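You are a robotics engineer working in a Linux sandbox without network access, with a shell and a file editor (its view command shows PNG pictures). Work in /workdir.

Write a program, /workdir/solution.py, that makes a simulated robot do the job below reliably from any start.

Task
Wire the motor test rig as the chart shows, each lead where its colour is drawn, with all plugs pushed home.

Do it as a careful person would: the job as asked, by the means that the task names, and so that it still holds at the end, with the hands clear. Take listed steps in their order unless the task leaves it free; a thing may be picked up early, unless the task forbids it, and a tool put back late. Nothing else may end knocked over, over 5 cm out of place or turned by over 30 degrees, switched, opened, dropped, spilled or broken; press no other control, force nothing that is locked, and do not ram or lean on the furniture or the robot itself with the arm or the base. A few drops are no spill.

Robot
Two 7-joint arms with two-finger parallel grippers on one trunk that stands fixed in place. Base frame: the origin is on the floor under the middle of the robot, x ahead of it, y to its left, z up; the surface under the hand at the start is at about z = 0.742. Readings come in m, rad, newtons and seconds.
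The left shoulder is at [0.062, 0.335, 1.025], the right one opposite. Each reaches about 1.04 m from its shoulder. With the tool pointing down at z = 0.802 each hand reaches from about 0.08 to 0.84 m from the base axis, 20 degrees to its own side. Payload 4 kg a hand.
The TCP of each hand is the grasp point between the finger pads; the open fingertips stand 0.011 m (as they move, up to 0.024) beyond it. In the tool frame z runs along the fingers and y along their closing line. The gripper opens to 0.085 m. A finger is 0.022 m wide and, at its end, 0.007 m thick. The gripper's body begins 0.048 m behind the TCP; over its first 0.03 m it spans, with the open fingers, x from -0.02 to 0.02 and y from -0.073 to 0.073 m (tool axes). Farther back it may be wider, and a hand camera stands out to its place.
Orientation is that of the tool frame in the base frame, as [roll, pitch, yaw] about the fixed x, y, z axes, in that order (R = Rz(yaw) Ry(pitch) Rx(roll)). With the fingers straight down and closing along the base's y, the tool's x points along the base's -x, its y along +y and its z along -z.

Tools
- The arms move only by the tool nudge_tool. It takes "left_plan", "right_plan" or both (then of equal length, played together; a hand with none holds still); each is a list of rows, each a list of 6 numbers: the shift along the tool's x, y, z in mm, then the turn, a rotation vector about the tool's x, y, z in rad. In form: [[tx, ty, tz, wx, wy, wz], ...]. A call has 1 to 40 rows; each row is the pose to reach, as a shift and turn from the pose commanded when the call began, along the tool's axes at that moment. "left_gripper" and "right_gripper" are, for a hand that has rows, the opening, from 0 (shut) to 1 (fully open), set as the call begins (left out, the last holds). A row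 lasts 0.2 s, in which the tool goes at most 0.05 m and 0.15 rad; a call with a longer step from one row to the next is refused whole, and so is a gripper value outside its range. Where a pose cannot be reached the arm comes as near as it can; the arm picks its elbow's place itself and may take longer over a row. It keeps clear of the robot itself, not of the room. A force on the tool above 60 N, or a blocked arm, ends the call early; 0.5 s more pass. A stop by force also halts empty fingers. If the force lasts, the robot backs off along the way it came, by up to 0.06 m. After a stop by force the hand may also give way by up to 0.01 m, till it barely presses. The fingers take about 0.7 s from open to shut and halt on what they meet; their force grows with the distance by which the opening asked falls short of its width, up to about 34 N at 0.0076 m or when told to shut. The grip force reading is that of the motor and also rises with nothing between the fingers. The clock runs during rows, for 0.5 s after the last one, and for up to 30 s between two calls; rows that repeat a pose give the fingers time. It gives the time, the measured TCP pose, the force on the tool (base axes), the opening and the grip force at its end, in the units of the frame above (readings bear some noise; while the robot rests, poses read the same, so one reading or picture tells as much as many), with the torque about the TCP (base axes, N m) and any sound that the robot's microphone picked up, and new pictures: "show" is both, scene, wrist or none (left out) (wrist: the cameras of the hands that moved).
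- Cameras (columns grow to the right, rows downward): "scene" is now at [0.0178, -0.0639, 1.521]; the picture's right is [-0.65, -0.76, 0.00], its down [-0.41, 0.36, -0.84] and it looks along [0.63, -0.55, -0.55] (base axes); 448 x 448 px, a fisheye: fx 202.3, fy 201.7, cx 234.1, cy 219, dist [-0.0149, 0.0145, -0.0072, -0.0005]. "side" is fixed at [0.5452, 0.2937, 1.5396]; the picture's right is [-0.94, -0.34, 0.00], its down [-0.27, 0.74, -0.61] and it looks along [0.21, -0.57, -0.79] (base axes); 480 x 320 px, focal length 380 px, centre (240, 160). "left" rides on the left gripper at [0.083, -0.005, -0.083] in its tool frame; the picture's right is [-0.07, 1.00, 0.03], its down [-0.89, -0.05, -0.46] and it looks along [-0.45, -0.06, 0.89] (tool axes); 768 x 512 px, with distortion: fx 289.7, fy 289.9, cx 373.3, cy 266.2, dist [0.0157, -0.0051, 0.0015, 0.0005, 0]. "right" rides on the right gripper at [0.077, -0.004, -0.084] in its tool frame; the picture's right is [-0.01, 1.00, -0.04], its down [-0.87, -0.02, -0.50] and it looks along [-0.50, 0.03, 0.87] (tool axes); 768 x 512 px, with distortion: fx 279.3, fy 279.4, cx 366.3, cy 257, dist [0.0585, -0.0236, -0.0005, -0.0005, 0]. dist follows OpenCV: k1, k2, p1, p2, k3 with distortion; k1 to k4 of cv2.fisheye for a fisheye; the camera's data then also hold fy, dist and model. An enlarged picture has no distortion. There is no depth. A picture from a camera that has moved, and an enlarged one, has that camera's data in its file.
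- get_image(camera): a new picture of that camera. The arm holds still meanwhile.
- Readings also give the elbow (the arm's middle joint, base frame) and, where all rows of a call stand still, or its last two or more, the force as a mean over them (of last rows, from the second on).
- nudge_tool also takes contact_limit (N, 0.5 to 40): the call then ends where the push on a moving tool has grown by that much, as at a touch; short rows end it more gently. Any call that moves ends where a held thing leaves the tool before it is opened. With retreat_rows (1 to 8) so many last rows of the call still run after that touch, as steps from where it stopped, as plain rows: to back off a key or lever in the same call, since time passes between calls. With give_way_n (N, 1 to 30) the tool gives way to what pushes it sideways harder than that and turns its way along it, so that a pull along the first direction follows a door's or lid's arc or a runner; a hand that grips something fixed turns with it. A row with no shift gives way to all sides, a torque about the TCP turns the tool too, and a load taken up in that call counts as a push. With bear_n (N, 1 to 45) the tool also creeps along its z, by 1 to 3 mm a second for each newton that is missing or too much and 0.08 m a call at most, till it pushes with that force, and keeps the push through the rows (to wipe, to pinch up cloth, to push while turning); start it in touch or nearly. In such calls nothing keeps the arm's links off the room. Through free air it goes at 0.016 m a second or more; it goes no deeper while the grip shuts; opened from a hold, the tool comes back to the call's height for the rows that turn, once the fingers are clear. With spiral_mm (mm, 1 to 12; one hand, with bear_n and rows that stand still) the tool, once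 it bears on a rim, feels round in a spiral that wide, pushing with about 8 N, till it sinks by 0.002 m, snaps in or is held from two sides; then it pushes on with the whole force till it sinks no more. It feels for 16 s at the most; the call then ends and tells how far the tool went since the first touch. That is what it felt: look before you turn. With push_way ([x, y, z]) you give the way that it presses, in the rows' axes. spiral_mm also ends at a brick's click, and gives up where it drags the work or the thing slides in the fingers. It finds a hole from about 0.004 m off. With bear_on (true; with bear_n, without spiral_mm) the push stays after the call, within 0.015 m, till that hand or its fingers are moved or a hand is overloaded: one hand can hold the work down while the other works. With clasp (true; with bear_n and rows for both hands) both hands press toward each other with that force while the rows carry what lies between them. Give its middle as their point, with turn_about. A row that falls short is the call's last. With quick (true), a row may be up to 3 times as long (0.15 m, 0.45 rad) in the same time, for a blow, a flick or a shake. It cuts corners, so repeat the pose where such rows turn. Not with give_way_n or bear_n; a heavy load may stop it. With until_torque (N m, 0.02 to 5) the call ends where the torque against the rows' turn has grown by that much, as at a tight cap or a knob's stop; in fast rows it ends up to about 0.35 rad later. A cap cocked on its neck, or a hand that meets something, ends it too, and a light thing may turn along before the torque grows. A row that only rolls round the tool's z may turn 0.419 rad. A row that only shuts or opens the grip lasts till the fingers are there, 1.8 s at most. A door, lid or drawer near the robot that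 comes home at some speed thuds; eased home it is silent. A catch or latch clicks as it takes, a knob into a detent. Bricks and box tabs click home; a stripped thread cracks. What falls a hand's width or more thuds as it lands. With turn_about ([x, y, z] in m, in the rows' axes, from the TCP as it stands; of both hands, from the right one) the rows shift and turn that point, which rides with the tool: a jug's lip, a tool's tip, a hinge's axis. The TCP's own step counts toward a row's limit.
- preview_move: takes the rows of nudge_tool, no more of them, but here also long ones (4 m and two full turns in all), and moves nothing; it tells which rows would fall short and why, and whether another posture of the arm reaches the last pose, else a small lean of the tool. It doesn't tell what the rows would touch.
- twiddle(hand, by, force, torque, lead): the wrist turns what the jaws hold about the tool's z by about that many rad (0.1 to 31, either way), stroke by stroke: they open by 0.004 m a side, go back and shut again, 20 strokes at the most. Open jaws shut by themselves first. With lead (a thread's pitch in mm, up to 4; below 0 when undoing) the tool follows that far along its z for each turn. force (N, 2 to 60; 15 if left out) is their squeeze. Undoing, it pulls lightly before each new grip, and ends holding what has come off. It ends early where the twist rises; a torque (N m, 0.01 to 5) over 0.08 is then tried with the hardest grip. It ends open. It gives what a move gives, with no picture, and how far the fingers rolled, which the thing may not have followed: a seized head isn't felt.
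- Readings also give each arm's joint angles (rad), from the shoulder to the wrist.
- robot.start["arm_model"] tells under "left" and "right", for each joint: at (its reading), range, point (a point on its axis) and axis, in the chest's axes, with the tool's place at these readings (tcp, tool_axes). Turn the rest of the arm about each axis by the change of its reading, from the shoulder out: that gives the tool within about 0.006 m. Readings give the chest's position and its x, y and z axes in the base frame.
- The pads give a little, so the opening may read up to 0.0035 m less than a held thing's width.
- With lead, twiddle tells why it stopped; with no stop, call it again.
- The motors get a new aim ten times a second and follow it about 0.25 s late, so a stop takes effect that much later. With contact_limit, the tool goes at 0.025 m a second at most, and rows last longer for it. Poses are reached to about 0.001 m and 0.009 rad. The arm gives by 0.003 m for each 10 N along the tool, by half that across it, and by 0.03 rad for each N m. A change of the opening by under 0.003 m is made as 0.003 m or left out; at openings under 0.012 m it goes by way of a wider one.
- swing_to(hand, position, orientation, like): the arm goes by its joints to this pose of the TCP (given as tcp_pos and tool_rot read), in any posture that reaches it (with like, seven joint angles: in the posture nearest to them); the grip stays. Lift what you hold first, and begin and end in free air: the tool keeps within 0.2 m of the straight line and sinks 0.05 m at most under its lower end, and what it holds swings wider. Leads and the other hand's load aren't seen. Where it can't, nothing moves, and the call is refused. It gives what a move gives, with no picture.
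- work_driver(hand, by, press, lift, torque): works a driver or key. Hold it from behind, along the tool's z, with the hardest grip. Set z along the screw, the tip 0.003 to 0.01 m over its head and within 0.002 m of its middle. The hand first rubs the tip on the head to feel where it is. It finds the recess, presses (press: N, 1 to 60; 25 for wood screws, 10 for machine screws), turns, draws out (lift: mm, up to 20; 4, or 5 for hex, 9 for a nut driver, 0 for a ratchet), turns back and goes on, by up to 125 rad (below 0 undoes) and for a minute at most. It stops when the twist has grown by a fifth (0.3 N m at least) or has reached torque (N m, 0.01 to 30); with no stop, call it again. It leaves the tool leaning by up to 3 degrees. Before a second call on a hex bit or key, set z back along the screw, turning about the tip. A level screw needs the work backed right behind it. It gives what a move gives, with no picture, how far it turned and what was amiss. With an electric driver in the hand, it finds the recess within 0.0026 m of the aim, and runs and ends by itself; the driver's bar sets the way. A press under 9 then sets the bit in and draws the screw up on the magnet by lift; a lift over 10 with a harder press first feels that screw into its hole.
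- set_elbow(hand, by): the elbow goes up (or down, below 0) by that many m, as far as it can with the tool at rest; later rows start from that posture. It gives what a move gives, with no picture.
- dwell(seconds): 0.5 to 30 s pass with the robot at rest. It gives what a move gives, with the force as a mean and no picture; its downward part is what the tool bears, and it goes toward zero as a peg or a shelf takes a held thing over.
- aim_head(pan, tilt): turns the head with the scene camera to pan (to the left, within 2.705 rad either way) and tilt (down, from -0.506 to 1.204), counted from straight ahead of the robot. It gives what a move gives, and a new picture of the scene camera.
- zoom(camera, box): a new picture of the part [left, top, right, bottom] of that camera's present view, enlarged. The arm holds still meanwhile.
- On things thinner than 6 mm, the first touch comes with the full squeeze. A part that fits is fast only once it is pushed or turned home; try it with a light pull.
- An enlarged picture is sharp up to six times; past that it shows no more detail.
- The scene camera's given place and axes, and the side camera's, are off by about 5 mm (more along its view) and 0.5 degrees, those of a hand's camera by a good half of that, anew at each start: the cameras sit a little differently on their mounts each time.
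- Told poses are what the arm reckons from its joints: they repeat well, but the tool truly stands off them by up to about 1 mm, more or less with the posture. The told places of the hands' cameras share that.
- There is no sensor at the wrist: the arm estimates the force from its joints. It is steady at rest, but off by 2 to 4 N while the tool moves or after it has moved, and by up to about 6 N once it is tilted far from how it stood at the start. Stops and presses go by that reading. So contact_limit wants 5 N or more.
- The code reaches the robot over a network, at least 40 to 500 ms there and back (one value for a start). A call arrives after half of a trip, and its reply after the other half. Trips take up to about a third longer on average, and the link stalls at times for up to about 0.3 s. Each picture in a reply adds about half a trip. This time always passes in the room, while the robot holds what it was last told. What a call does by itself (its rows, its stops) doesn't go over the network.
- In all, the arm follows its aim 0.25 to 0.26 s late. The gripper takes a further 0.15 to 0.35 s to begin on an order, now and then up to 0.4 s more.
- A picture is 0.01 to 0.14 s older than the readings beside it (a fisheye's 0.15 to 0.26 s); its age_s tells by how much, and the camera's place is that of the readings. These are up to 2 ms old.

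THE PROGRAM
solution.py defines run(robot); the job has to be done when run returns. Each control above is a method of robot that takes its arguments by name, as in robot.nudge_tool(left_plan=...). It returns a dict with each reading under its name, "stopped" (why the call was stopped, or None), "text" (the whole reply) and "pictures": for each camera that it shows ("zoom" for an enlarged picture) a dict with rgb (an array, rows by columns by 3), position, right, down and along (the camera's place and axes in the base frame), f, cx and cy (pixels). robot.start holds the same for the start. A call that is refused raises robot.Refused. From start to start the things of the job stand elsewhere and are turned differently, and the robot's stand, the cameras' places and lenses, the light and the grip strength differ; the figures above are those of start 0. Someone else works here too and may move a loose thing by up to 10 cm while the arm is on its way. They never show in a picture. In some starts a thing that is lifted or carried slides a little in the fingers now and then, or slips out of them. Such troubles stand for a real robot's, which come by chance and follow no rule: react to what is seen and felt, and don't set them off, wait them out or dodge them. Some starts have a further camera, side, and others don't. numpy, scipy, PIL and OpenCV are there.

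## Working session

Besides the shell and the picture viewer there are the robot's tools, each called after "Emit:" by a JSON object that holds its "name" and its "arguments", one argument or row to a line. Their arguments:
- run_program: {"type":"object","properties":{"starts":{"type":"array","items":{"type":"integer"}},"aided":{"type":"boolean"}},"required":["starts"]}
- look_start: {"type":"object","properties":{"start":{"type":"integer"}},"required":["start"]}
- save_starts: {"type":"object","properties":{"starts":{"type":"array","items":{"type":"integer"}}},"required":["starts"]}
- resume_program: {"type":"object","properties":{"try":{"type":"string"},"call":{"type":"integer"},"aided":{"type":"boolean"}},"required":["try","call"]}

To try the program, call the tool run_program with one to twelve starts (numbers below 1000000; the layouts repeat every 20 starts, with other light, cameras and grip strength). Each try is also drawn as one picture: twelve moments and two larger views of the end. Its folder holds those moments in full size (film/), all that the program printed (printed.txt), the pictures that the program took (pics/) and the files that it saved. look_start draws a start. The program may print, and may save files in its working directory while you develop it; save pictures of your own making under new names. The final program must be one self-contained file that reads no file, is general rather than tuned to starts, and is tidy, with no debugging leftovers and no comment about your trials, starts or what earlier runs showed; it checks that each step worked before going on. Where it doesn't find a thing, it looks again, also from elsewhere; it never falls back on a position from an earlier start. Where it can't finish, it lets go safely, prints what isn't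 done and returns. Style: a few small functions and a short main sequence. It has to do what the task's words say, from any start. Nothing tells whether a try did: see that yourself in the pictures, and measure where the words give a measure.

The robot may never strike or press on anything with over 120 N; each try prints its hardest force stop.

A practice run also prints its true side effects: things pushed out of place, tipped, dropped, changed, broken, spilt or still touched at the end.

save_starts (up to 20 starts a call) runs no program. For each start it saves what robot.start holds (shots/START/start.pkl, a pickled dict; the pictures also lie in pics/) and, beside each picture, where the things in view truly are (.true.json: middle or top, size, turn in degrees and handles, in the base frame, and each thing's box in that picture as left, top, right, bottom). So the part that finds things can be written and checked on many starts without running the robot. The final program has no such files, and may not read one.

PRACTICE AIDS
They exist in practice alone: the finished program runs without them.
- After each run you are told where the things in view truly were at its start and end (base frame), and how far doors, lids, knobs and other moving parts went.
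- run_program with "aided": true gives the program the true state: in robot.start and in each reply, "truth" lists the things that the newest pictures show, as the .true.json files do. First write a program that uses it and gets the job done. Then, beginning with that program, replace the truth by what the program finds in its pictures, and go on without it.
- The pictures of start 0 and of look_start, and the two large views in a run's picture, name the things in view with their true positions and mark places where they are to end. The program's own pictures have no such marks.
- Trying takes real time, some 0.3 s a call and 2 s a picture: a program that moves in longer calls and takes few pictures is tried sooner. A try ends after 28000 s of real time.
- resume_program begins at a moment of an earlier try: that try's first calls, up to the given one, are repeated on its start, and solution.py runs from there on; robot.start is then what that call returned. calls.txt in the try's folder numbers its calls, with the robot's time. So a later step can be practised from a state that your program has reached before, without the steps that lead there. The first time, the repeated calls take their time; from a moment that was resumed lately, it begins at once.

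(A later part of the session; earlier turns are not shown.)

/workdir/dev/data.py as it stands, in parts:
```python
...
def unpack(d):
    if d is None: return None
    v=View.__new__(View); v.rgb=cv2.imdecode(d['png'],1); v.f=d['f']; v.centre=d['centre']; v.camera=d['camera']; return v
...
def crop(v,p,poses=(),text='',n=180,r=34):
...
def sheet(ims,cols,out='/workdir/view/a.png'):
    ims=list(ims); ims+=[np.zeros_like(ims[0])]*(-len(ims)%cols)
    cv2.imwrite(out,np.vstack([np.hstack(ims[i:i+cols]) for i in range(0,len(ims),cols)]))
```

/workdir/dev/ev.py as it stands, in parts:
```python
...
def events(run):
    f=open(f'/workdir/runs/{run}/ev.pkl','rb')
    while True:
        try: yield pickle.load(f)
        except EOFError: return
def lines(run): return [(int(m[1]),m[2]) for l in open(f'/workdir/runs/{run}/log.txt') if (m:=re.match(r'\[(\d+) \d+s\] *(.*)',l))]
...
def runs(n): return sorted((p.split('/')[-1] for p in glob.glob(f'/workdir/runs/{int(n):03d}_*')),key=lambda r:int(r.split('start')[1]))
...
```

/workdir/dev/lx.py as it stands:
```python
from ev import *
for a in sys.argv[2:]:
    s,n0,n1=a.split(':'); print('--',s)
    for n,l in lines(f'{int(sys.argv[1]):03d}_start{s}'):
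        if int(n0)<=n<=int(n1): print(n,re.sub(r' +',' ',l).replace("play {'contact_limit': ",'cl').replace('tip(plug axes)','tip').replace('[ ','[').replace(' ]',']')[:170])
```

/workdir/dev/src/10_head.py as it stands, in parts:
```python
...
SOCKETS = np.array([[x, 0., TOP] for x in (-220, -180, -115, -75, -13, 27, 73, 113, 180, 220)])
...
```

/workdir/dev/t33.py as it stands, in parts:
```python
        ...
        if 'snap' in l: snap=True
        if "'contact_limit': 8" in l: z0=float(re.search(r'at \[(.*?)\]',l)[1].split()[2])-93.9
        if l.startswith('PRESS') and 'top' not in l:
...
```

Emit:
{"name": "run_program", "arguments": {
  "starts": [101,102,104,107,110,112,113,116,117,118,119,105]
}}

```text
start 101: the program ran to its end; ended at 2207 s after 1119 calls; force stops 1, the hardest at 60 N; side effects: none; picture: runs/015_start101/film.png
truly, at the start (base frame, m): black lead middle [0.864, 0.035, 0.746]; black plug middle [0.873, 0.116, 0.738], turned 52.0 degrees; black plug middle [0.814, 0.077, 0.738], turned 19.0 degrees; red lead middle [0.786, 0.003, 0.738]; red plug middle [0.714, 0.13, 0.739], turned 70.0 degrees; red plug middle [0.777, -0.117, 0.739], turned -167.0 degrees; orange lead middle [0.708, -0.188, 0.75]; orange plug middle [0.688, -0.276, 0.741], turned -7.0 degrees; orange plug middle [0.68, -0.143, 0.74], turned 30.0 degrees; yellow lead middle [0.718, -0.269, 0.738]; yellow plug middle [0.687, -0.1, 0.738], turned 121.0 degrees; yellow plug middle [0.691, -0.429, 0.741], turned -44.0 degrees; blue lead middle [0.784, -0.299, 0.762]; blue plug middle [0.821, -0.328, 0.739], turned 108.0 degrees; blue plug middle [0.69, -0.234, 0.741], turned 29.0 degrees; knurled nut middle [0.587, 0.188, 0.74],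 turned -81.0 degrees
truly, at the end (base frame, m): black lead middle [0.643, -0.124, 0.788]; black plug middle [0.595, 0.027, 0.779], turned -134.0 degrees; black plug middle [0.604, -0.179, 0.78], turned -123.0 degrees; red lead middle [0.685, -0.038, 0.783]; red plug middle [0.597, -0.008, 0.778], turned -69.0 degrees; red plug middle [0.6, -0.076, 0.778], turned -107.0 degrees; orange lead middle [0.623, -0.19, 0.787]; orange plug middle [0.602, -0.114, 0.778], turned -72.0 degrees; orange plug middle [0.606, -0.218, 0.782], turned -107.0 degrees; yellow lead middle [0.686, -0.293, 0.78]; yellow plug middle [0.608, -0.261, 0.778], turned -72.0 degrees; yellow plug middle [0.612, -0.369, 0.779], turned -79.0 degrees; blue lead middle [0.652, -0.351, 0.784]; blue plug middle [0.614, -0.41, 0.778], turned -103.0 degrees; blue plug middle [0.61, -0.303, 0.778], turned -89.0 degrees
All plugs are home.
sim 2207 real 3205 cpu 261

start 102: the program ran to its end; ended at 1290 s after 595 calls; force stops 1, the hardest at 77 N; side effects: none; picture: runs/015_start102/film.png
truly, at the start (base frame, m): black lead middle [0.865, -0.175, 0.737]; black plug middle [0.868, -0.233, 0.737], turned -112.0 degrees; black plug middle [0.828, -0.137, 0.737], turned 91.0 degrees; red lead middle [0.778, -0.262, 0.735]; red plug middle [0.76, -0.079, 0.737], turned -84.0 degrees; red plug middle [0.778, -0.431, 0.737], turned 22.0 degrees; orange lead middle [0.687, -0.438, 0.742]; orange plug middle [0.672, -0.353, 0.741], turned -116.0 degrees; orange plug middle [0.619, -0.539, 0.738], turned 65.0 degrees; yellow lead middle [0.747, -0.567, 0.75]; yellow plug middle [0.696, -0.513, 0.737], turned -115.0 degrees; yellow plug middle [0.696, -0.61, 0.737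], turned 97.0 degrees; blue lead middle [0.694, -0.392, 0.742]; blue plug middle [0.75, -0.234, 0.737], turned 110.0 degrees; blue plug middle [0.632, -0.526, 0.743], turned 144.0 degrees; knurled nut middle [0.586, 0.127, 0.738], turned -142.0 degrees
truly, at the end (base frame, m): black lead middle [0.63, -0.23, 0.777]; black plug middle [0.576, -0.329, 0.777], turned -99.0 degrees; black plug middle [0.615, -0.126, 0.777], turned -106.0 degrees; red lead middle [0.653, -0.201, 0.781]; red plug middle [0.595, -0.23, 0.777], turned -110.0 degrees; red plug middle [0.607, -0.167, 0.777], turned -122.0 degrees; orange lead middle [0.612, -0.34, 0.786]; orange plug middle [0.586, -0.271, 0.777], turned -157.0 degrees; orange plug middle [0.569, -0.369, 0.777], turned -100.0 degrees; yellow lead middle [0.597, -0.471, 0.79]; yellow plug middle [0.559, -0.417, 0.777], turned -149.0 degrees; yellow plug middle [0.538, -0.522, 0.777], turned -159.0 degrees; blue lead middle [0.583, -0.468, 0.783]; blue plug middle [0.533, -0.559, 0.777], turned -109.0 degrees; blue plug middle [0.553, -0.451, 0.777], turned -61.0 degrees
All plugs are home.
sim 1290 real 1741 cpu 119

start 104: the program ran to its end; ended at 2811 s after 1348 calls; force stops 0; side effects: none; picture: runs/015_start104/film.png
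truly, at the start (base frame, m): black lead middle [0.629, 0.553, 0.752]; black plug middle [0.613, 0.557, 0.75], turned 157.0 degrees; black plug middle [0.622, 0.468, 0.75], turned -176.0 degrees; red lead middle [0.693, 0.456, 0.752]; red plug middle [0.667, 0.363, 0.75], turned -17.0 degrees; red plug middle [0.75, 0.393, 0.75], turned 128.0 degrees; orange lead middle [0.629, 0.439, 0.754]; orange plug middle [0.703, 0.307, 0.755], turned -6.0 degrees; orange plug middle [0.54, 0.574, 0.75], turned 17.0 degrees; yellow lead middle [0.75, 0.294, 0.755]; yellow plug middle [0.626, 0.328, 0.75], turned -162.0 degrees; yellow plug middle [0.819, 0.208, 0.75], turned -158.0 degrees; blue lead middle [0.87, 0.128, 0.748]; blue plug middle [0.916, 0.077, 0.751], turned -87.0 degrees; blue plug middle [0.837, 0.041, 0.75], turned -161.0 degrees; square pillar middle [0.475, 0.657, 0.811], turned -87.0 degrees
truly, at the end (base frame, m): black lead middle [0.547, 0.332, 0.791]; black plug middle [0.455, 0.391, 0.79], turned -56.0 degrees; black plug middle [0.588, 0.229, 0.79], turned -106.0 degrees; red lead middle [0.694, 0.462, 0.752]; red plug middle [0.669, 0.366, 0.75], turned -15.0 degrees; red plug middle [0.751, 0.402, 0.75], turned 116.0 degrees; orange lead middle [0.618, 0.216, 0.797]; orange plug middle [0.614, 0.199, 0.79], turned -109.0 degrees; orange plug middle [0.549, 0.277, 0.791], turned -97.0 degrees; yellow lead middle [0.69, 0.161, 0.792]; yellow plug middle [0.709, 0.087, 0.79], turned 2.0 degrees; yellow plug middle [0.64, 0.168, 0.79], turned 9.0 degrees; blue lead middle [0.683, 0.133, 0.797]; blue plug middle [0.738, 0.055, 0.79], turned -46.0 degrees; blue plug middle [0.667, 0.138, 0.793], turned -11.0 degrees; square pillar middle [0.475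, 0.657, 0.811], turned -87.0 degrees
TIME [0, 3, 4, 5, 6, 8, 9]
sim 2811 real 3804 cpu 233

start 107: the program ran to its end; ended at 1976 s after 926 calls; force stops 2, the hardest at 60 N; side effects: none; picture: runs/015_start107/film.png
truly, at the start (base frame, m): black lead middle [0.69, -0.101, 0.745]; black plug middle [0.623, 0.018, 0.738], turned 171.0 degrees; black plug middle [0.686, -0.208, 0.741], turned -113.0 degrees; red lead middle [0.724, -0.035, 0.738]; red plug middle [0.701, 0.039, 0.738], turned 132.0 degrees; red plug middle [0.761, -0.152, 0.738], turned -147.0 degrees; orange lead middle [0.695, -0.432, 0.741]; orange plug middle [0.681, -0.532, 0.739], turned 173.0 degrees; orange plug middle [0.641, -0.443, 0.739], turned 59.0 degrees; yellow lead middle [0.7, -0.483, 0.741]; yellow plug middle [0.646, -0.513, 0.738], turned -67.0 degrees; yellow plug middle [0.669, -0.585, 0.738], turned -110.0 degrees; blue lead middle [0.715, -0.469, 0.745]; blue plug middle [0.743, -0.423, 0.738], turned 116.0 degrees; blue plug middle [0.652, -0.548, 0.738], turned -178.0 degrees; black detector middle [0.645, 0.152, 0.744], turned -92.0 degrees
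truly, at the end (base frame, m): black lead middle [0.61, -0.181, 0.784]; black plug middle [0.571, -0.246, 0.778], turned -142.0 degrees; black plug middle [0.589, -0.039, 0.783], turned -132.0 degrees; red lead middle [0.663, -0.124, 0.785]; red plug middle [0.586, -0.078, 0.778], turned -114.0 degrees; red plug middle [0.58, -0.142, 0.778], turned -114.0 degrees; orange lead middle [0.615, -0.304, 0.779]; orange plug middle [0.569, -0.283, 0.778], turned -98.0 degrees; orange plug middle [0.576, -0.184, 0.778], turned -142.0 degrees; yellow lead middle [0.608, -0.388, 0.79]; yellow plug middle [0.564, -0.33, 0.778], turned -116.0 degrees; yellow plug middle [0.555, -0.436, 0.778], turned -104.0 degrees; blue lead middle [0.593, -0.417, 0.781]; blue plug middle [0.547, -0.479, 0.782], turned 170.0 degrees; blue plug middle [0.561, -0.37, 0.778], turned -117.0 degrees
All plugs are home.
sim 1976 real 3196 cpu 226

start 110: the program ran to its end; ended at 1912 s after 848 calls; force stops 0; side effects: none; picture: runs/015_start110/film.png
truly, at the start (base frame, m): black lead middle [0.776, -0.178, 0.764]; black plug middle [0.793, -0.135, 0.755], turned 123.0 degrees; black plug middle [0.664, -0.176, 0.758], turned -11.0 degrees; red lead middle [0.714, -0.266, 0.752]; red plug middle [0.765, -0.118, 0.755], turned 37.0 degrees; red plug middle [0.617, -0.398, 0.757], turned -11.0 degrees; orange lead middle [0.652, -0.326, 0.785]; orange plug middle [0.647, -0.212, 0.758], turned 164.0 degrees; orange plug middle [0.63, -0.355, 0.755], turned -179.0 degrees; yellow lead middle [0.728, -0.471, 0.756]; yellow plug middle [0.648, -0.42, 0.757], turned 137.0 degrees; yellow plug middle [0.643, -0.499, 0.777], turned -101.0 degrees; blue lead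 middle [0.763, -0.483, 0.755]; blue plug middle [0.768, -0.343, 0.755], turned -11.0 degrees; blue plug middle [0.685, -0.636, 0.755], turned 48.0 degrees; knurled nut middle [0.566, 0.057, 0.756], turned -61.0 degrees
truly, at the end (base frame, m): black lead middle [0.607, -0.234, 0.798]; black plug middle [0.586, -0.138, 0.795], turned -106.0 degrees; black plug middle [0.548, -0.342, 0.795], turned -104.0 degrees; red lead middle [0.628, -0.258, 0.794]; red plug middle [0.578, -0.18, 0.795], turned -139.0 degrees; red plug middle [0.567, -0.242, 0.795], turned -115.0 degrees; orange lead middle [0.541, -0.327, 0.801]; orange plug middle [0.553, -0.283, 0.795], turned 148.0 degrees; orange plug middle [0.54, -0.378, 0.795], turned -52.0 degrees; yellow lead middle [0.584, -0.5, 0.778]; yellow plug middle [0.513, -0.532, 0.795], turned -106.0 degrees; yellow plug middle [0.532, -0.426, 0.795], turned -106.0 degrees; blue lead middle [0.581, -0.529, 0.786]; blue plug middle [0.505, -0.572, 0.795], turned -122.0 degrees; blue plug middle [0.525, -0.466, 0.795], turned -117.0 degrees
All plugs are home.
sim 1912 real 2498 cpu 171

start 112: the program ran to its end; ended at 2154 s after 976 calls; force stops 0; side effects: none; picture: runs/015_start112/film.png
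truly, at the start (base frame, m): black lead middle [0.843, -0.056, 0.745]; black plug middle [0.784, -0.003, 0.743], turned 96.0 degrees; black plug middle [0.775, -0.165, 0.743], turned 62.0 degrees; red lead middle [0.714, -0.189, 0.746]; red plug middle [0.697, -0.329, 0.743], turned -34.0 degrees; red plug middle [0.725, -0.146, 0.765], turned -91.0 degrees; orange lead middle [0.725, -0.14, 0.752]; orange plug middle [0.76, -0.273, 0.744], turned -149.0 degrees; orange plug middle [0.688, -0.029, 0.745], turned -1.0 degrees; yellow lead middle [0.781, -0.509, 0.746]; yellow plug middle [0.702, -0.501, 0.744], turned -177.0 degrees; yellow plug middle [0.705, -0.543, 0.744], turned 114.0 degrees; blue lead middle [0.677, -0.411, 0.745]; blue plug middle [0.64, -0.499, 0.744], turned 119.0 degrees; blue plug middle [0.691, -0.291, 0.743], turned 156.0 degrees; knurled nut middle [0.557, 0.159, 0.745], turned -92.0 degrees
truly, at the end (base frame, m): black lead middle [0.633, -0.127, 0.785]; black plug middle [0.602, -0.207, 0.783], turned -88.0 degrees; black plug middle [0.603, -0.004, 0.783], turned -145.0 degrees; red lead middle [0.64, -0.117, 0.789]; red plug middle [0.603, -0.038, 0.784], turned -43.0 degrees; red plug middle [0.604, -0.105, 0.783], turned -90.0 degrees; orange lead middle [0.634, -0.235, 0.789]; orange plug middle [0.601, -0.25, 0.784], turned -139.0 degrees; orange plug middle [0.603, -0.147, 0.786], turned -117.0 degrees; yellow lead middle [0.668, -0.362, 0.782]; yellow plug middle [0.6, -0.401, 0.784], turned -101.0 degrees; yellow plug middle [0.6, -0.297, 0.784], turned -144.0 degrees; blue lead middle [0.613, -0.36, 0.796]; blue plug middle [0.595, -0.444, 0.783], turned 176.0 degrees; blue plug middle [0.599, -0.337, 0.783],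 turned -152.0 degrees
All plugs are home.
sim 2154 real 3311 cpu 192

start 113: the program ran to its end; ended at 1333 s after 625 calls; force stops 2, the hardest at 67 N; side effects: none; picture: runs/015_start113/film.png
truly, at the start (base frame, m): black lead middle [0.726, -0.196, 0.748]; black plug middle [0.693, -0.089, 0.746], turned -150.0 degrees; black plug middle [0.785, -0.151, 0.746], turned 121.0 degrees; red lead middle [0.696, 0.028, 0.759]; red plug middle [0.688, 0.029, 0.747], turned -11.0 degrees; red plug middle [0.689, 0.073, 0.748], turned -144.0 degrees; orange lead middle [0.765, -0.041, 0.752]; orange plug middle [0.75, 0.06, 0.747], turned 64.0 degrees; orange plug middle [0.688, -0.181, 0.75], turned -172.0 degrees; yellow lead middle [0.718, -0.42, 0.752]; yellow plug middle [0.676, -0.47, 0.746], turned 177.0 degrees; yellow plug middle [0.767, -0.498, 0.746], turned -71.0 degrees; blue lead middle [0.783, -0.408, 0.747]; blue plug middle [0.819, -0.454, 0.746], turned -174.0 degrees; blue plug middle [0.724, -0.361, 0.749], turned 180.0 degrees; crossbar middle [0.59, 0.483, 0.75], turned -96.0 degrees
truly, at the end (base frame, m): black lead middle [0.667, -0.1, 0.772]; black plug middle [0.609, -0.193, 0.786], turned -115.0 degrees; black plug middle [0.607, 0.015, 0.786], turned -109.0 degrees; red lead middle [0.623, -0.097, 0.791]; red plug middle [0.608, -0.09, 0.786], turned -112.0 degrees; red plug middle [0.607, -0.026, 0.786], turned -128.0 degrees; orange lead middle [0.674, -0.186, 0.791]; orange plug middle [0.608, -0.131, 0.786], turned -122.0 degrees; orange plug middle [0.61, -0.231, 0.786], turned -89.0 degrees; yellow lead middle [0.656, -0.343, 0.786]; yellow plug middle [0.612, -0.386, 0.789], turned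 -127.0 degrees; yellow plug middle [0.61, -0.279, 0.786], turned -120.0 degrees; blue lead middle [0.668, -0.367, 0.794]; blue plug middle [0.613, -0.425, 0.786], turned -111.0 degrees; blue plug middle [0.61, -0.32, 0.786], turned -137.0 degrees; crossbar middle [0.59, 0.483, 0.75], turned -96.0 degrees
All plugs are home.
sim 1333 real 1770 cpu 131

start 116: the program ran to its end; ended at 1967 s after 915 calls; force stops 0; side effects: none; picture: runs/015_start116/film.png
truly, at the start (base frame, m): black lead middle [0.738, -0.249, 0.765]; black plug middle [0.707, -0.251, 0.753], turned -171.0 degrees; black plug middle [0.723, -0.289, 0.751], turned 161.0 degrees; red lead middle [0.737, -0.262, 0.754]; red plug middle [0.711, -0.347, 0.751], turned 165.0 degrees; red plug middle [0.729, -0.192, 0.754], turned 13.0 degrees; orange lead middle [0.803, -0.168, 0.756]; orange plug middle [0.825, -0.269, 0.751], turned 140.0 degrees; orange plug middle [0.87, -0.046, 0.751], turned -9.0 degrees; yellow lead middle [0.792, -0.512, 0.748]; yellow plug middle [0.692, -0.48, 0.754], turned 176.0 degrees; yellow plug middle [0.757, -0.615, 0.752], turned 156.0 degrees; blue lead middle [0.736, -0.576, 0.751]; blue plug middle [0.739, -0.477, 0.773], turned -93.0 degrees; blue plug middle [0.641, -0.559, 0.751], turned 82.0 degrees; knurled nut middle [0.618, 0.156, 0.752], turned -62.0 degrees
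truly, at the end (base frame, m): black lead middle [0.666, -0.187, 0.805]; black plug middle [0.637, -0.076, 0.791], turned -110.0 degrees; black plug middle [0.627, -0.282, 0.791], turned -93.0 degrees; red lead middle [0.691, -0.194, 0.783]; red plug middle [0.628, -0.184, 0.791], turned -176.0 degrees; red plug middle [0.635, -0.115, 0.791], turned -96.0 degrees; orange lead middle [0.667, -0.248, 0.808]; orange plug middle [0.63, -0.22, 0.791], turned -97.0 degrees; orange plug middle [0.625, -0.323, 0.791], turned -109.0 degrees; yellow lead middle [0.66, -0.432, 0.798]; yellow plug middle [0.622, -0.37, 0.791], turned -126.0 degrees; yellow plug middle [0.617, -0.475, 0.791], turned -94.0 degrees; blue lead middle [0.679, -0.46, 0.791]; blue plug middle [0.615, -0.512, 0.791], turned -58.0 degrees; blue plug middle [0.621, -0.409, 0.791], turned -109.0 degrees
All plugs are home.
sim 1967 real 2665 cpu 248

start 117: the program ran to its end; ended at 1575 s after 672 calls; force stops 0; side effects: none; picture: runs/015_start117/film.png
truly, at the start (base frame, m): black lead middle [0.771, -0.096, 0.767]; black plug middle [0.733, -0.162, 0.755], turned -9.0 degrees; black plug middle [0.714, -0.071, 0.756], turned 108.0 degrees; red lead middle [0.721, -0.28, 0.754]; red plug middle [0.634, -0.366, 0.758], turned -4.0 degrees; red plug middle [0.723, -0.287, 0.755], turned -112.0 degrees; orange lead middle [0.705, -0.241, 0.764]; orange plug middle [0.664, -0.168, 0.756], turned -56.0 degrees; orange plug middle [0.663, -0.246, 0.756], turned 169.0 degrees; yellow lead middle [0.785, -0.509, 0.763]; yellow plug middle [0.706, -0.47, 0.755], turned -45.0 degrees; yellow plug middle [0.699, -0.514, 0.755], turned -16.0 degrees; blue lead middle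 [0.712, -0.552, 0.756]; blue plug middle [0.642, -0.542, 0.755], turned 154.0 degrees; blue plug middle [0.668, -0.619, 0.755], turned -143.0 degrees; knurled nut middle [0.55, 0.126, 0.756], turned -111.0 degrees
truly, at the end (base frame, m): black lead middle [0.598, -0.207, 0.8]; black plug middle [0.563, -0.306, 0.795], turned -130.0 degrees; black plug middle [0.579, -0.097, 0.795], turned -103.0 degrees; red lead middle [0.596, -0.233, 0.817]; red plug middle [0.575, -0.14, 0.795], turned -148.0 degrees; red plug middle [0.57, -0.205, 0.795], turned -152.0 degrees; orange lead middle [0.612, -0.288, 0.81]; orange plug middle [0.567, -0.238, 0.795], turned -35.0 degrees; orange plug middle [0.561, -0.343, 0.795], turned -88.0 degrees; yellow lead middle [0.586, -0.423, 0.802]; yellow plug middle [0.551, -0.386, 0.795], turned 46.0 degrees; yellow plug middle [0.55, -0.497, 0.795], turned -105.0 degrees; blue lead middle [0.615, -0.504, 0.787]; blue plug middle [0.555, -0.43, 0.795], turned -112.0 degrees; blue plug middle [0.547, -0.537, 0.795], turned -114.0 degrees
All plugs are home.
sim 1574 real 2130 cpu 133

start 118: the program ran to its end; ended at 1719 s after 859 calls; force stops 1, the hardest at 60 N; side effects: none; picture: runs/015_start118/film.png
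truly, at the start (base frame, m): black lead middle [0.848, -0.071, 0.744]; black plug middle [0.77, -0.036, 0.748], turned 76.0 degrees; black plug middle [0.809, -0.034, 0.747], turned 155.0 degrees; red lead middle [0.661, -0.218, 0.774]; red plug middle [0.671, -0.105, 0.747], turned -138.0 degrees; red plug middle [0.669, -0.188, 0.747], turned 34.0 degrees; orange lead middle [0.764, -0.078, 0.745]; orange plug middle [0.715, 0.068, 0.747], turned 139.0 degrees; orange plug middle [0.758, -0.098, 0.747], turned -163.0 degrees; yellow lead middle [0.678, -0.383, 0.75]; yellow plug middle [0.661, -0.485, 0.75], turned 138.0 degrees; yellow plug middle [0.688, -0.242, 0.748], turned 180.0 degrees; blue lead middle [0.741, -0.442, 0.745]; blue plug middle [0.678, -0.341, 0.748], turned -15.0 degrees; blue plug middle [0.768, -0.548, 0.748], turned 156.0 degrees; knurled nut middle [0.567, 0.149, 0.748], turned -76.0 degrees
truly, at the end (base frame, m): black lead middle [0.634, -0.111, 0.786]; black plug middle [0.587, -0.229, 0.787], turned -90.0 degrees; black plug middle [0.589, -0.023, 0.787], turned -102.0 degrees; red lead middle [0.633, -0.097, 0.791]; red plug middle [0.588, -0.129, 0.787], turned -115.0 degrees; red plug middle [0.588, -0.064, 0.787], turned -119.0 degrees; orange lead middle [0.651, -0.259, 0.779]; orange plug middle [0.587, -0.169, 0.787], turned -122.0 degrees; orange plug middle [0.587, -0.27, 0.787], turned -94.0 degrees; yellow lead middle [0.647, -0.386, 0.772]; yellow plug middle [0.585, -0.423, 0.787], turned -98.0 degrees; yellow plug middle [0.585, -0.319, 0.787], turned -140.0 degrees; blue lead middle [0.657, -0.411, 0.784]; blue plug middle [0.585, -0.464, 0.787], turned -112.0 degrees; blue plug middle [0.585, -0.358, 0.787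], turned -123.0 degrees
All plugs are home.
sim 1719 real 2340 cpu 176

start 119: the program ran to its end; ended at 1531 s after 740 calls; force stops 0; side effects: none; picture: runs/015_start119/film.png
truly, at the start (base frame, m): black lead middle [0.776, -0.103, 0.763]; black plug middle [0.697, -0.056, 0.75], turned 82.0 degrees; black plug middle [0.686, -0.126, 0.751], turned 156.0 degrees; red lead middle [0.865, -0.202, 0.754]; red plug middle [0.917, -0.16, 0.747], turned 25.0 degrees; red plug middle [0.817, -0.188, 0.747], turned 170.0 degrees; orange lead middle [0.666, -0.441, 0.752]; orange plug middle [0.648, -0.451, 0.748], turned 50.0 degrees; orange plug middle [0.654, -0.543, 0.748], turned -164.0 degrees; yellow lead middle [0.737, -0.435, 0.748]; yellow plug middle [0.676, -0.504, 0.75], turned 172.0 degrees; yellow plug middle [0.765, -0.368, 0.748], turned -20.0 degrees; blue lead middle [0.68, -0.503, 0.755]; blue plug middle [0.7, -0.611, 0.747], turned -142.0 degrees; blue plug middle [0.639, -0.413, 0.767], turned 4.0 degrees; crossbar middle [0.679, 0.364, 0.751], turned -112.0 degrees
truly, at the end (base frame, m): black lead middle [0.648, -0.199, 0.783]; black plug middle [0.619, -0.072, 0.787], turned -154.0 degrees; black plug middle [0.591, -0.276, 0.787], turned -125.0 degrees; red lead middle [0.671, -0.14, 0.78]; red plug middle [0.606, -0.173, 0.787], turned -92.0 degrees; red plug middle [0.614, -0.111, 0.788], turned -134.0 degrees; orange lead middle [0.615, -0.231, 0.788]; orange plug middle [0.6, -0.215, 0.79], turned -129.0 degrees; orange plug middle [0.586, -0.315, 0.788], turned -106.0 degrees; yellow lead middle [0.609, -0.453, 0.797]; yellow plug middle [0.562, -0.469, 0.787], turned -160.0 degrees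; yellow plug middle [0.579, -0.361, 0.788], turned -127.0 degrees; blue lead middle [0.596, -0.44, 0.792]; blue plug middle [0.559, -0.506, 0.787], turned -119.0 degrees; blue plug middle [0.574, -0.399, 0.787], turned -100.0 degrees
All plugs are home.
sim 1530 real 2017 cpu 152

start 105: the program ran to its end; ended at 2234 s after 1010 calls; force stops 2, the hardest at 60 N; side effects: none; picture: runs/015_start105/film.png
truly, at the start (base frame, m): black lead middle [0.726, -0.104, 0.75]; black plug middle [0.679, -0.169, 0.748], turned 179.0 degrees; black plug middle [0.68, -0.096, 0.744], turned -17.0 degrees; red lead middle [0.774, -0.137, 0.754]; red plug middle [0.752, -0.201, 0.744], turned -167.0 degrees; red plug middle [0.812, -0.183, 0.744], turned -156.0 degrees; orange lead middle [0.752, -0.136, 0.75]; orange plug middle [0.767, 0.015, 0.744], turned 0.0 degrees; orange plug middle [0.695, -0.237, 0.747], turned -23.0 degrees; yellow lead middle [0.764, -0.296, 0.75]; yellow plug middle [0.712, -0.341, 0.744], turned 30.0 degrees; yellow plug middle [0.722, -0.249, 0.747], turned -176.0 degrees; blue lead middle [0.805, -0.505, 0.746]; blue plug middle [0.789, -0.542, 0.748], turned 84.0 degrees; blue plug middle [0.795, -0.408, 0.745], turned -16.0 degrees; knurled nut middle [0.584, 0.133, 0.745], turned -54.0 degrees
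truly, at the end (base frame, m): black lead middle [0.645, -0.156, 0.794]; black plug middle [0.61, -0.245, 0.784], turned -95.0 degrees; black plug middle [0.596, -0.041, 0.784], turned -138.0 degrees; red lead middle [0.63, -0.124, 0.797]; red plug middle [0.598, -0.075, 0.784], turned -35.0 degrees; red plug middle [0.602, -0.14, 0.784], turned -41.0 degrees; orange lead middle [0.633, -0.193, 0.791]; orange plug middle [0.612, -0.285, 0.784], turned -91.0 degrees; orange plug middle [0.605, -0.186, 0.784], turned -138.0 degrees; yellow lead middle [0.657, -0.389, 0.774]; yellow plug middle [0.621, -0.438, 0.787], turned -98.0 degrees; yellow plug middle [0.613, -0.333, 0.784], turned -134.0 degrees; blue lead middle [0.622, -0.445, 0.786]; blue plug middle [0.623, -0.479, 0.787], turned -119.0 degrees; blue plug middle [0.615, -0.374, 0.784], turned -140.0 degrees; crossbar middle [0.533, 0.385, 0.748], turned -73.0 degrees
All plugs are home.
sim 2234 real 3054 cpu 206
```

```bash
cd /workdir/dev && export OMP_NUM_THREADS=1 && python3 st.py 15 && echo && for f in ../runs/015_*/log.txt; do echo -n "$(echo $f | sed 's/.*start//; s/.log.txt//'): "; grep "PRESS" $f | awk '{ if ($7>0.8) printf "%s s%s %s h%s %s | ", substr($1,2), $4, $5, $7, substr($8,1,1)}'; echo; done
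```

```text
101 : calr |50|| Kr_ K4+ |134|||| Kr_ K0+ Or_ Or!held O5!plug O5!pose Or!held Or!held O5!fing O3!fing O5+ |469 Or_ O3~+ Yr_ Yr!held Yr!held Y8~+ Yr!held Y6!plug Yr!held Y6!held!held |753 Y6!plug Y6~+ Br!held B9~+ Br!held |917 B7~+ Rr_ R1c R1+ R2+++++++++++!end
102 : calr |52|| K0+ |113 Kr_ K4+ B9+ B7~+ Or_ Or_ O5+ O3+ R1+ Rr_ R2+ Y8+ Y6~+++++++++++!end
104 : call |51|| K0~+ K4~+ Or_ Or_ O3~+ Or_ O5~+ Y6!roseL!held Y6!rose!held Yr_ Y8~+ |420 Yr_ Y6~+ Br_ B7~(1.9) REJECT 7 |572 Br_ B7ccc B7!pin_ B7ccc B7!pin_ B7ccc B7!pin_ B7ccc B7!pin_ Br_ B7ccc B7!pin_ B7ccc B7!pin_ Br_ B7ccc B7!pin_ B7ccc B9~+ |1187||||||||||!pose|!found|||||||!end
105 : calr |50|| Kr_ K0!pin_ K4~+ Kr_ K0~+ Or_ Or_ Or_ O5L!rose O5+ O3+ Y8~+ Y6!fing_ Y6!fing_ Yr_ Y6+ Rr!held Rr_ R2~+ R1+ B9~~+ B7c B7!pose_ B7~++++++++++N |870|||||| B9~+++++++++++!end
107 : calr |52|| O5~~+ Or_ |148|| O3~+ K0~~N |247 K0!pose_ K0~+ |335| Kr!held |375 Kr!held Kr_ K4~+ R1~+ R2~+ Yr_ Y8~+ Yr!held |654 Y6~~!pin_ Y6~+ |759 B9~~+ |808 Br_ B7~+++++++++++!end
110 : calr |53|| Y6+ Yr_ Y8+ Kr_ K0+ K4+ B9+ B7+ Rr_ R2+ R1+ O3!rose!held Or!held O5~+ Or |551|| Or!plug O3!plug O3!fing Or_ Or_ O3++++++N++++ O5~+++++++++++!end
112 : calr |50|| R2~+ Rr_ R1~+ K4~+ Kr_ K0~+ OrL!rose_ O5~+ |334| O3~+ Y8~+ Y6!fing_ Y6+ Br!fing Br_ B9~+ B7!fing B7~~!pin!held |636 Br!held |670 Br_ B7~~!pin_ Br!held B7++N++++++++ |839|||||| R1~+++++++++++!end
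113 : calr |50|| K4+ Kr_ K0+ R1+ Rr_ R2+ Or_ O5+ |324 Or_ O3c O3+ Y8+ Y6+ Br_ B9+ B7~+++++++++++!end
116 : calr |50|| B9+ |101||| Br_ B7+ Or_ O3~+ Or_ O5+ Rr_ R1~+ R2~~N |425|||| R2!rose!held Rr_ R2~+ Yr_ Yr_ Y8+ Yr_ Y6+ Kr_ K4+ |753||| Kr!held |800 Kr_ K0+++++++++++!end
117 : calr |53|| K0!fing K0+ K4~~+ Rr_ R1+ Rr_ R2~+ Or!plug Or_ O3+ O5!pin_ O5+ B9~+ Br_ B7+ Y8+ Yr_ Y6+++++++++++!end
118 : calr |52|| Kr_ Kr_ K4~+ K0c K0~+ Or_ Or_ O5~+ |325 O3!plug O3!pin_ Or_ O3L!held O3~+ R1~+ Rr_ R2~+ Y8~+ Yr!plug Y6!plug Yr!held Y6~+ BrL!plug B9~+ B7~+++++++++++!end
119 : calr |53|| B7~+ B9!pin_ B9~+ Kr_ Kr_ K0~+ Kr_ K4~+ O5~+ Or_ O3~+ Y8~+ Yr_ Y6~+ R1~+ |589||| Rr_ R2c R2~+++++++++++!end
428 swing; 257 P+; 90 laid; 84 spiral; 29 cord; 24 the hand was held up on its way <lay_down travel; 14 the pin did not find the socket <advance insert; 12 end <attempt <lambda>; 10 the fingers missed the plug <advance pick; 6 something is in the way of the fingers <advance pick; 6 the hand was held back as it rose <advance rise; 5 PN; 3 the plug has turned too far in the fingers <advance insert; 2 the hand was held up on its way <insert travel; 2 there is no way to a pose <insert travel; 1 there is no way to a pose <pick travel; 1 P(; 1 REJECT; 1 there is no way to a pose <look travel; 1 no blue plug was found <plan locate; 
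101: 452 s5 0 h1.1 T | 1087 s4 0 h1.6 T | 1091 s5 0 h3.2 T | 1103 s8 0 h0.9 T | 
102: 
104: 288 s5 0 h1.1 T | 558 s7 1.9 h6.4 F | 
105: 418 s8 0 h1.0 T | 859 s8 0 h3.3 T | 957 s9 0 h1.5 T | 995 s8 0 h3.3 T | 999 s9 0 h3.4 T | 
107: 327 s0 0 h1.1 T | 461 s4 0 h3.2 T | 800 s9 0 h1.4 T | 877 s0 0 h4.6 T | 914 s9 0 h3.1 T | 
110: 218 s0 0 h1.2 T | 
112: 377 s3 0 h1.1 T | 411 s8 0 h0.9 T | 808 s3 0 h2.1 T | 824 s7 0 h3.4 T | 940 s3 0 h2.6 T | 956 s7 0 h3.4 T | 
113: 437 s8 0 h1.5 T | 609 s8 0 h3.0 T | 
116: 534 s2 0 h2.2 T | 
117: 
118: 565 s2 0 h0.9 T | 766 s9 0 h1.0 T | 
119: 376 s5 0 h1.2 T | 437 s3 0 h1.2 T | 687 s2 0 h1.0 T | 704 s3 0 h2.7 T | 
```

```bash
cd /workdir/dev && export OMP_NUM_THREADS=1 && cat > t37.py <<'E'
# end pictures of given sockets: run start:socket ...
from ev import *
T=[]
for a in sys.argv[2:]:
    s,k=a.split(':'); e=[e for e in events(f'{int(sys.argv[1]):03d}_start{s}') if e['kind']=='end'][0]; p=SOCKETS[int(k)]+15*Z
    T.append(crop(unpack(e['views'][int(p[0]>0)]),p,[],a,300,45))
sheet(T,5)
E
python3 t37.py 15 101:4 101:5 104:7 107:0 107:9 112:3 113:8 119:3 105:8 105:9
```

```text
(no output)
```

View /workdir/view/a.png

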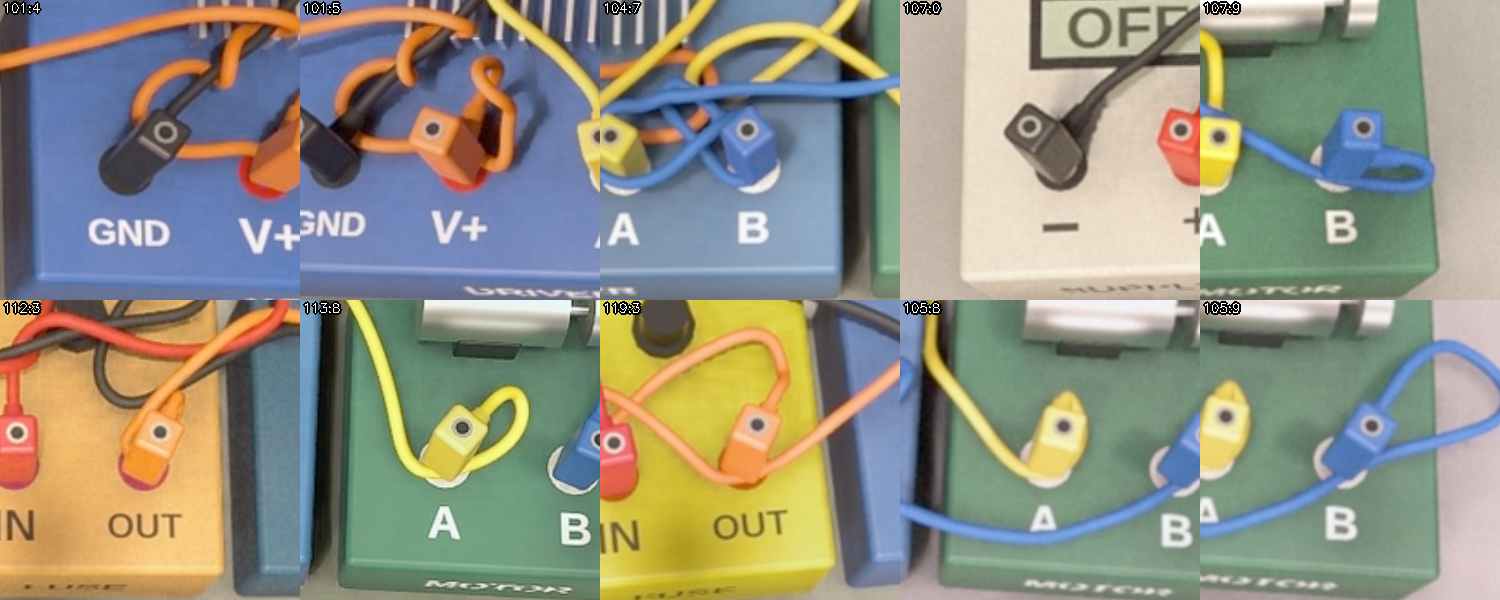

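```bash
cd /workdir/dev && export OMP_NUM_THREADS=1 && cat > t38.py <<'E'
# hold-ups: what was picked, where it stopped
from ev import *
for r in runs(sys.argv[1]):
    L=lines(r)
    for i,(n,l) in enumerate(L):
        if l.startswith('INSPECT'): ins=l.split()[2][:3]+' '+str(np.array(re.search(r'\[(.*?)\]',l)[1].split(),float).round().astype(int)); first=True
        if l.startswith('SETBACK') and 'held' in l and first:
            first=False; p=next(x for _,x in L[i::-1] if x.startswith('play')); a,d,F=[np.array(x.split(),float).round().astype(int) for x in re.findall(r'\[(.*?)\]',p)[-3:]]
            print(re.sub(' +',' ',f"{r[9:]} {n} {ins} at {a} d {d} F {F} w{p.split()[-1]} {l.split()[-2]} {'' if 'TOUCH' in p else p[26:60]}"))
E
python3 t38.py 15; python3 lx.py 15 104:545:585 | cut -c1-140; for s in 101 104 105 107; do grep -B7 "no way to a pose" ../runs/015_start$s/log.txt | sed 's/  */ /g' | cut -c1-125 | sed -n '1,2p;7,8p'; done
```

```text
101 271 ora [-34 84 6] at [-53 97 89] d [ 88 -79 4] F [ 3 -6 -3] w2.7 lay_down 
101 346 ora [-58 94 8] at [-82 112 102] d [ 17 -27 -3] F [ 4 -6 -1] w48.4 lay_down 
101 373 ora [-73 90 12] at [-93 116 102] d [ 62 -63 17] F [ 3 -4 0] w46.7 lay_down 
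101 577 yel [-75 95 7] at [-55 114 108] d [-21 -29 2] F [-4 2 1] w31.6 lay_down 
101 599 yel [-68 98 8] at [-57 121 105] d [ -39 -102 20] F [ 0 -3 -1] w32.0 lay_down 
101 661 yel [-66 103 12] at [-14 108 114] d [-286 -64 29] F [-5 -5 0] w17.2 lay_down 
101 707 yel [-39 114 34] at [-27 121 118] d [-290 -38 33] F [-5 -3 -2] w12.4 lay_down 
101 733 yel [-30 112 38] at [ 59 -13 122] d [-24 2 -1] F [-6 -1 -1] w16.8 insert 
101 823 blu [27 84 7] at [ 50 100 108] d [-174 -81 23] F [-4 -5 -1] w21.2 lay_down 
101 895 blu [62 74 10] at [187 143 90] d [-66 -33 5] F [-2 -4 0] w48.4 lay_down 
104 312 yel [-101 129 11] at [-121 124 29] d [ 0 0 -96] F [ 0 -4 0] w19.1 advance 
104 337 yel [-100 130 10] at [-120 123 31] d [ 0 0 -94] F [-1 -1 0] w18.8 advance 
105 309 ora [ 10 168 6] at [ 24 173 75] d [ 0 -1 -50] F [ 0 -1 -1] w0.0 advance the held thing left the tool at 
105 552 red [-53 90 12] at [ 32 178 82] d [-14 -9 -4] F [-4 -4 -2] w47.9 lay_down 
107 358 bla [-281 37 6] at [-132 125 94] d [-78 -54 8] F [-3 -4 -2] w12.4 lay_down 
107 393 bla [-157 119 8] at [-102 158 99] d [-55 -38 14] F [-3 -4 -3] w48.0 lay_down 
107 635 yel [ 96 136 8] at [222 153 88] d [-41 -10 3] F [-4 -4 -2] w12.1 lay_down 
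110 450 ora [-149 114 10] at [-170 117 33] d [ -4 9 -92] F [-1 5 2] w18.0 advance 
110 483 ora [-151 115 9] at [-158 127 104] d [ -2 -11 -7] F [ 1 -3 -2] w23.6 lay_down 
112 271 ora [-188 81 8] at [-198 89 117] d [ 0 1 -8] F [ 0 0 -1] w6.5 advance the held thing left the tool at 
112 618 blu [-10 89 10] at [117 114 98] d [ -2 -56 13] F [-1 -4 -1] w12.1 lay_down 
112 653 blu [139 88 42] at [242 162 85] d [-18 -7 0] F [-3 -1 -1] w12.1 lay_down 
112 747 blu [137 165 7] at [245 166 87] d [-27 -4 2] F [-2 -1 -2] w48.0 lay_down 
116 467 red [-96 13 50] at [-78 -1 68] d [ 0 0 -57] F [-1 5 2] w17.7 advance 
116 789 bla [-30 88 7] at [ 18 117 102] d [-93 -65 17] F [-2 -7 -3] w48.4 lay_down 
118 422 ora [115 189 9] at [ 43 124 131] d [36 40 -2] F [0 0 1] w0.0 insert the held thing left the tool at 
118 662 yel [ -9 103 8] at [ 20 142 89] d [-27 -36 4] F [-6 -4 0] w13.2 lay_down 
-- 104
545 cl8} TOUCH at [114.1 0.1 101.3] d [1.1 0.1 20.5] F [0.3 1.9 -0.4] w 0.0
546 play {'bear_n': 25} at [114.9 0.3 97.7] d [1.8 0.8 -3.6] F [-5.7 -2.6 25.7] w 0.0
548 cl8} TOUCH at [114.4 0.1 97.4] d [1.4 0.1 16.6] F [-0.4 1.5 0.1] w 0.0
549 play {'bear_n': 36} at [115. 0.6 95.6] d [2.2 1.4 -1.8] F [-9.6 -5.1 37.] w 0.0
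551 cl8} TOUCH at [115.2 1.5 95.8] d [2.2 1.5 15.] F [-1. -0.2 1.6] w 0.0
552 play {'bear_n': 43} at [115.1 1.3 95.6] d [2.4 1.3 -0.2] F [-11.4 -5.8 44.5] w 0.0
554 cl8} TOUCH at [114.8 1.8 95.8] d [1.8 1.8 15.] F [-1.1 -0.4 2.3] w 0.0
555 play {'bear_n': 43} at [114.9 1.7 95.6] d [1.7 0.8 -0.2] F [-12.7 -6.8 43.6] w 0.0
557 cl8} TOUCH at [115.1 2.8 95.7] d [2.1 2.8 14.9] F [-0.9 -0.9 2.3] w 0.0
558 PRESS 7 1.9 h 6.4 False
558 REJECT 7
562 swing [1. 0.] [0.5 0.1 0.7 0. -0.8 -0.3 0.7] 
566 scan [113. 0. 58.] 
572 SURVEY [200. 110. 0.] blue 0.95 [124 143 7]
576 swing [1. 0.] [0.5 0. 0.7 0. 0.9 0.4 -1.] 
580 scan [124. 143. 7.] blue 1.07
580 INSPECT left blue 1.07 at [123.8 142.8 6.5] pin [0.8 0.5 -0.1] sl [0.5 -0.8 0.2] moved 1
580 plan 8.2 grasp 2.4 o42 sq0 slant 57.0 z [0.1 0.4 -0.9] socket None None
[318 661s] swing [40. 54.] [ 0.3 -0.1 -0.1 0.8 -1.4 -0.3 -0.5] 
[320 662s] play {} OUT at [ 44.1 -79. 246.4] d [-14.9 -10.8 -35.8] F [ 2.3 -0.6 -0.7] w 21.6
[324 664s] swing [40. 54.] [ 0.3 -0.1 -0.1 0.8 -1.4 -0.3 -0.5] 
[325 664s] SETBACK there is no way to a pose < run wire attempt advance pick travel
[1273 2661s] swing [86. 21.] [-0.3 0.4 -1.7 0.1 -0.8 1.3 -0.4] 
[1275 2662s] play {} OUT at [-307. -187.3 135.2] d [ 58.5 -47.3 -34. ] F [-0.3 -0.2 -1.8] w 0.0
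[1279 2665s] swing [73. 17.] [-0.5 0.4 -1.9 0.1 -0.9 1.4 -0.4] 
[1280 2665s] SETBACK there is no way to a pose < locate scan look_round look travel
[768 1756s] swing [67. 40.] [ 0.6 0.1 0. 0.3 -1.3 -0.4 -0.3] hold
[770 1758s] play {'contact_limit': 14} OUT at [143.4 -80.7 238.5] d [ 8.3 -32.7 55.9] F [ 2.1 -2.1 1.4] w 11.9
[774 1760s] swing [64. 38.] [ 0.6 0.1 0. 0.3 -1.3 -0.4 -0.3] hold
[775 1760s] SETBACK there is no way to a pose < run run wire attempt advance insert travel
[269 613s] swing [1. 8.] [-0.6 0.7 -1.3 0.1 -0.4 -1.4 0.8] hold
[271 614s] play {'contact_limit': 14} OUT at [-196.4 -4. 133.9] d [-0.6 -0.7 -0.3] F [-1.4 -1.7 -3.1] w 12.1
[275 619s] swing [2. 8.] [-0.6 0.6 -1.3 0.1 -0.4 -1.3 0.8] hold
[276 619s] SETBACK there is no way to a pose < run run wire attempt advance insert travel
```

```bash
cd /workdir/dev && export OMP_NUM_THREADS=1 && for f in ../runs/015_*/log.txt; do grep -H -B1 "passed its limit\|blocked" $f | grep -v "^--" | sed 's/  */ /g; s/..\/runs\/015_start//; s/\/log.txt//; s/the force on the tool passed its limit//; s/(the readings are from after the//' | cut -c1-135; done; cat > t39.py <<'E'
# presses: levels needed
from ev import *
for r in runs(sys.argv[1]):
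    o=[]; k=''
    for n,l in lines(r):
        if l.startswith('plan'): k=''
        if 'bear_n' in l and 'spiral' not in l: k+=f"{float(re.search(r'at \[([^\]]*)\] d',l)[1].split()[2])-93.9:.1f}>"
        if l.startswith('PRESS'):
            if k: o.append(k[:-1])
            k=''
    print(r[9:],' '.join(o))
E
python3 t39.py 15 2>&1 | tail -13
```

```text
101-[229 496s] heard: snap
101:[229 496s] play {'bear_n': 36}  at 60 N  at [-218.5 -1. 93.8] d [ 0.4 0.3 -5.1] F [-1.5 -0.5 2. ] w 0.0
105-[530 1230s] heard: snap
105:[530 1230s] play {'bear_n': 36}  at 60 N  at [73.6 -0.3 93.8] d [-0. 1.8 -5. ] F [0.5 0.6 0.2] w 0.0
105-[823 1888s] heard: snap
105:[823 1888s] play {'bear_n': 25}  at 60 N  at [112.5 -0.1 93.8] d [-0.2 0.6 -5.4] F [ 1.7 -0.1 2.6] w 0.0
107-[201 451s] heard: snap
107:[201 451s] play {'bear_n': 36}  at 60 N  at [-76.2 2.5 93.9] d [-1.7 3.3 -3.8] F [-0.1 -0.6 0.3] w 0.0
107-[733 1632s] heard: snap
107:[733 1632s] play {'bear_n': 36}  at 60 N  at [74. 2.6 93.6] d [ 0.6 3.1 -5.3] F [-1.5 -1.2 -0.7] w 0.0
113-[399 873s] heard: snap
113:[399 873s] play {'bear_n': 25}  at 60 N  at [-74.6 1.1 93.9] d [ 0.4 0.5 -4.9] F [-0.2 0.9 1.1] w 0.0
113-[437 947s] heard: snap
113:[437 947s] play {'bear_n': 36}  at 67 N  at [181.8 3.2 95.4] d [ 0.3 4.1 -1.3] F [-0.4 0.2 4.3] w 0.0
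118-[224 476s] heard: snap
118:[224 476s] play {'contact_limit': 8}  at 60 N  at [-220.8 1. 93.9] d [-0.8 1. 13.1] F [0.2 2.2 1.7] w 0.0
101 -0.3 5.7>-0.1 1.0 -0.3 -0.4 -0.2 -0.2 -0.5
102 -0.3 -0.3 -0.5 -0.2 0.0 0.0 -0.2 -0.2 -0.4
104 -0.3 0.3 3.6>-0.4 1.1 0.5 0.8 3.8>1.7>1.7>1.7 4.5>0.1
105 -0.1 0.0 -0.1 -0.2 2.2>0.9 4.1>-0.1 -0.2 -0.2 7.8>7.3>6.8>-25.0 -0.1 4.4>1.5
107 4.6>-0.3 4.1>0.0 4.6>1.3 3.6 4.2>-0.3 4.5>-0.2 -0.2 4.3>-0.3 4.2>1.4 -0.3 5.2>4.6
110 
112 -0.3 -0.1 -0.2 -0.2 1.0 -0.1 -0.1 -0.3 -0.2
113 -0.1 -0.2 -0.1 -0.1 0.0 2.7>1.5 -0.2 -0.1 -0.2
116 -0.3 -0.3
117 0.0 -0.1 -0.1 -0.2 -0.2 -0.1 0.1
118 5.3>-0.1 4.3>4.3 5.3>-0.1 4.6>0.0 4.6>4.2 0.9 5.1>-0.1 0.8 5.5>1.0 4.9>-0.3
119 0.7 4.6>0.0 0.7 0.4 1.1 4.9>1.2 0.5 0.6 4.7>-0.1 1.0
```

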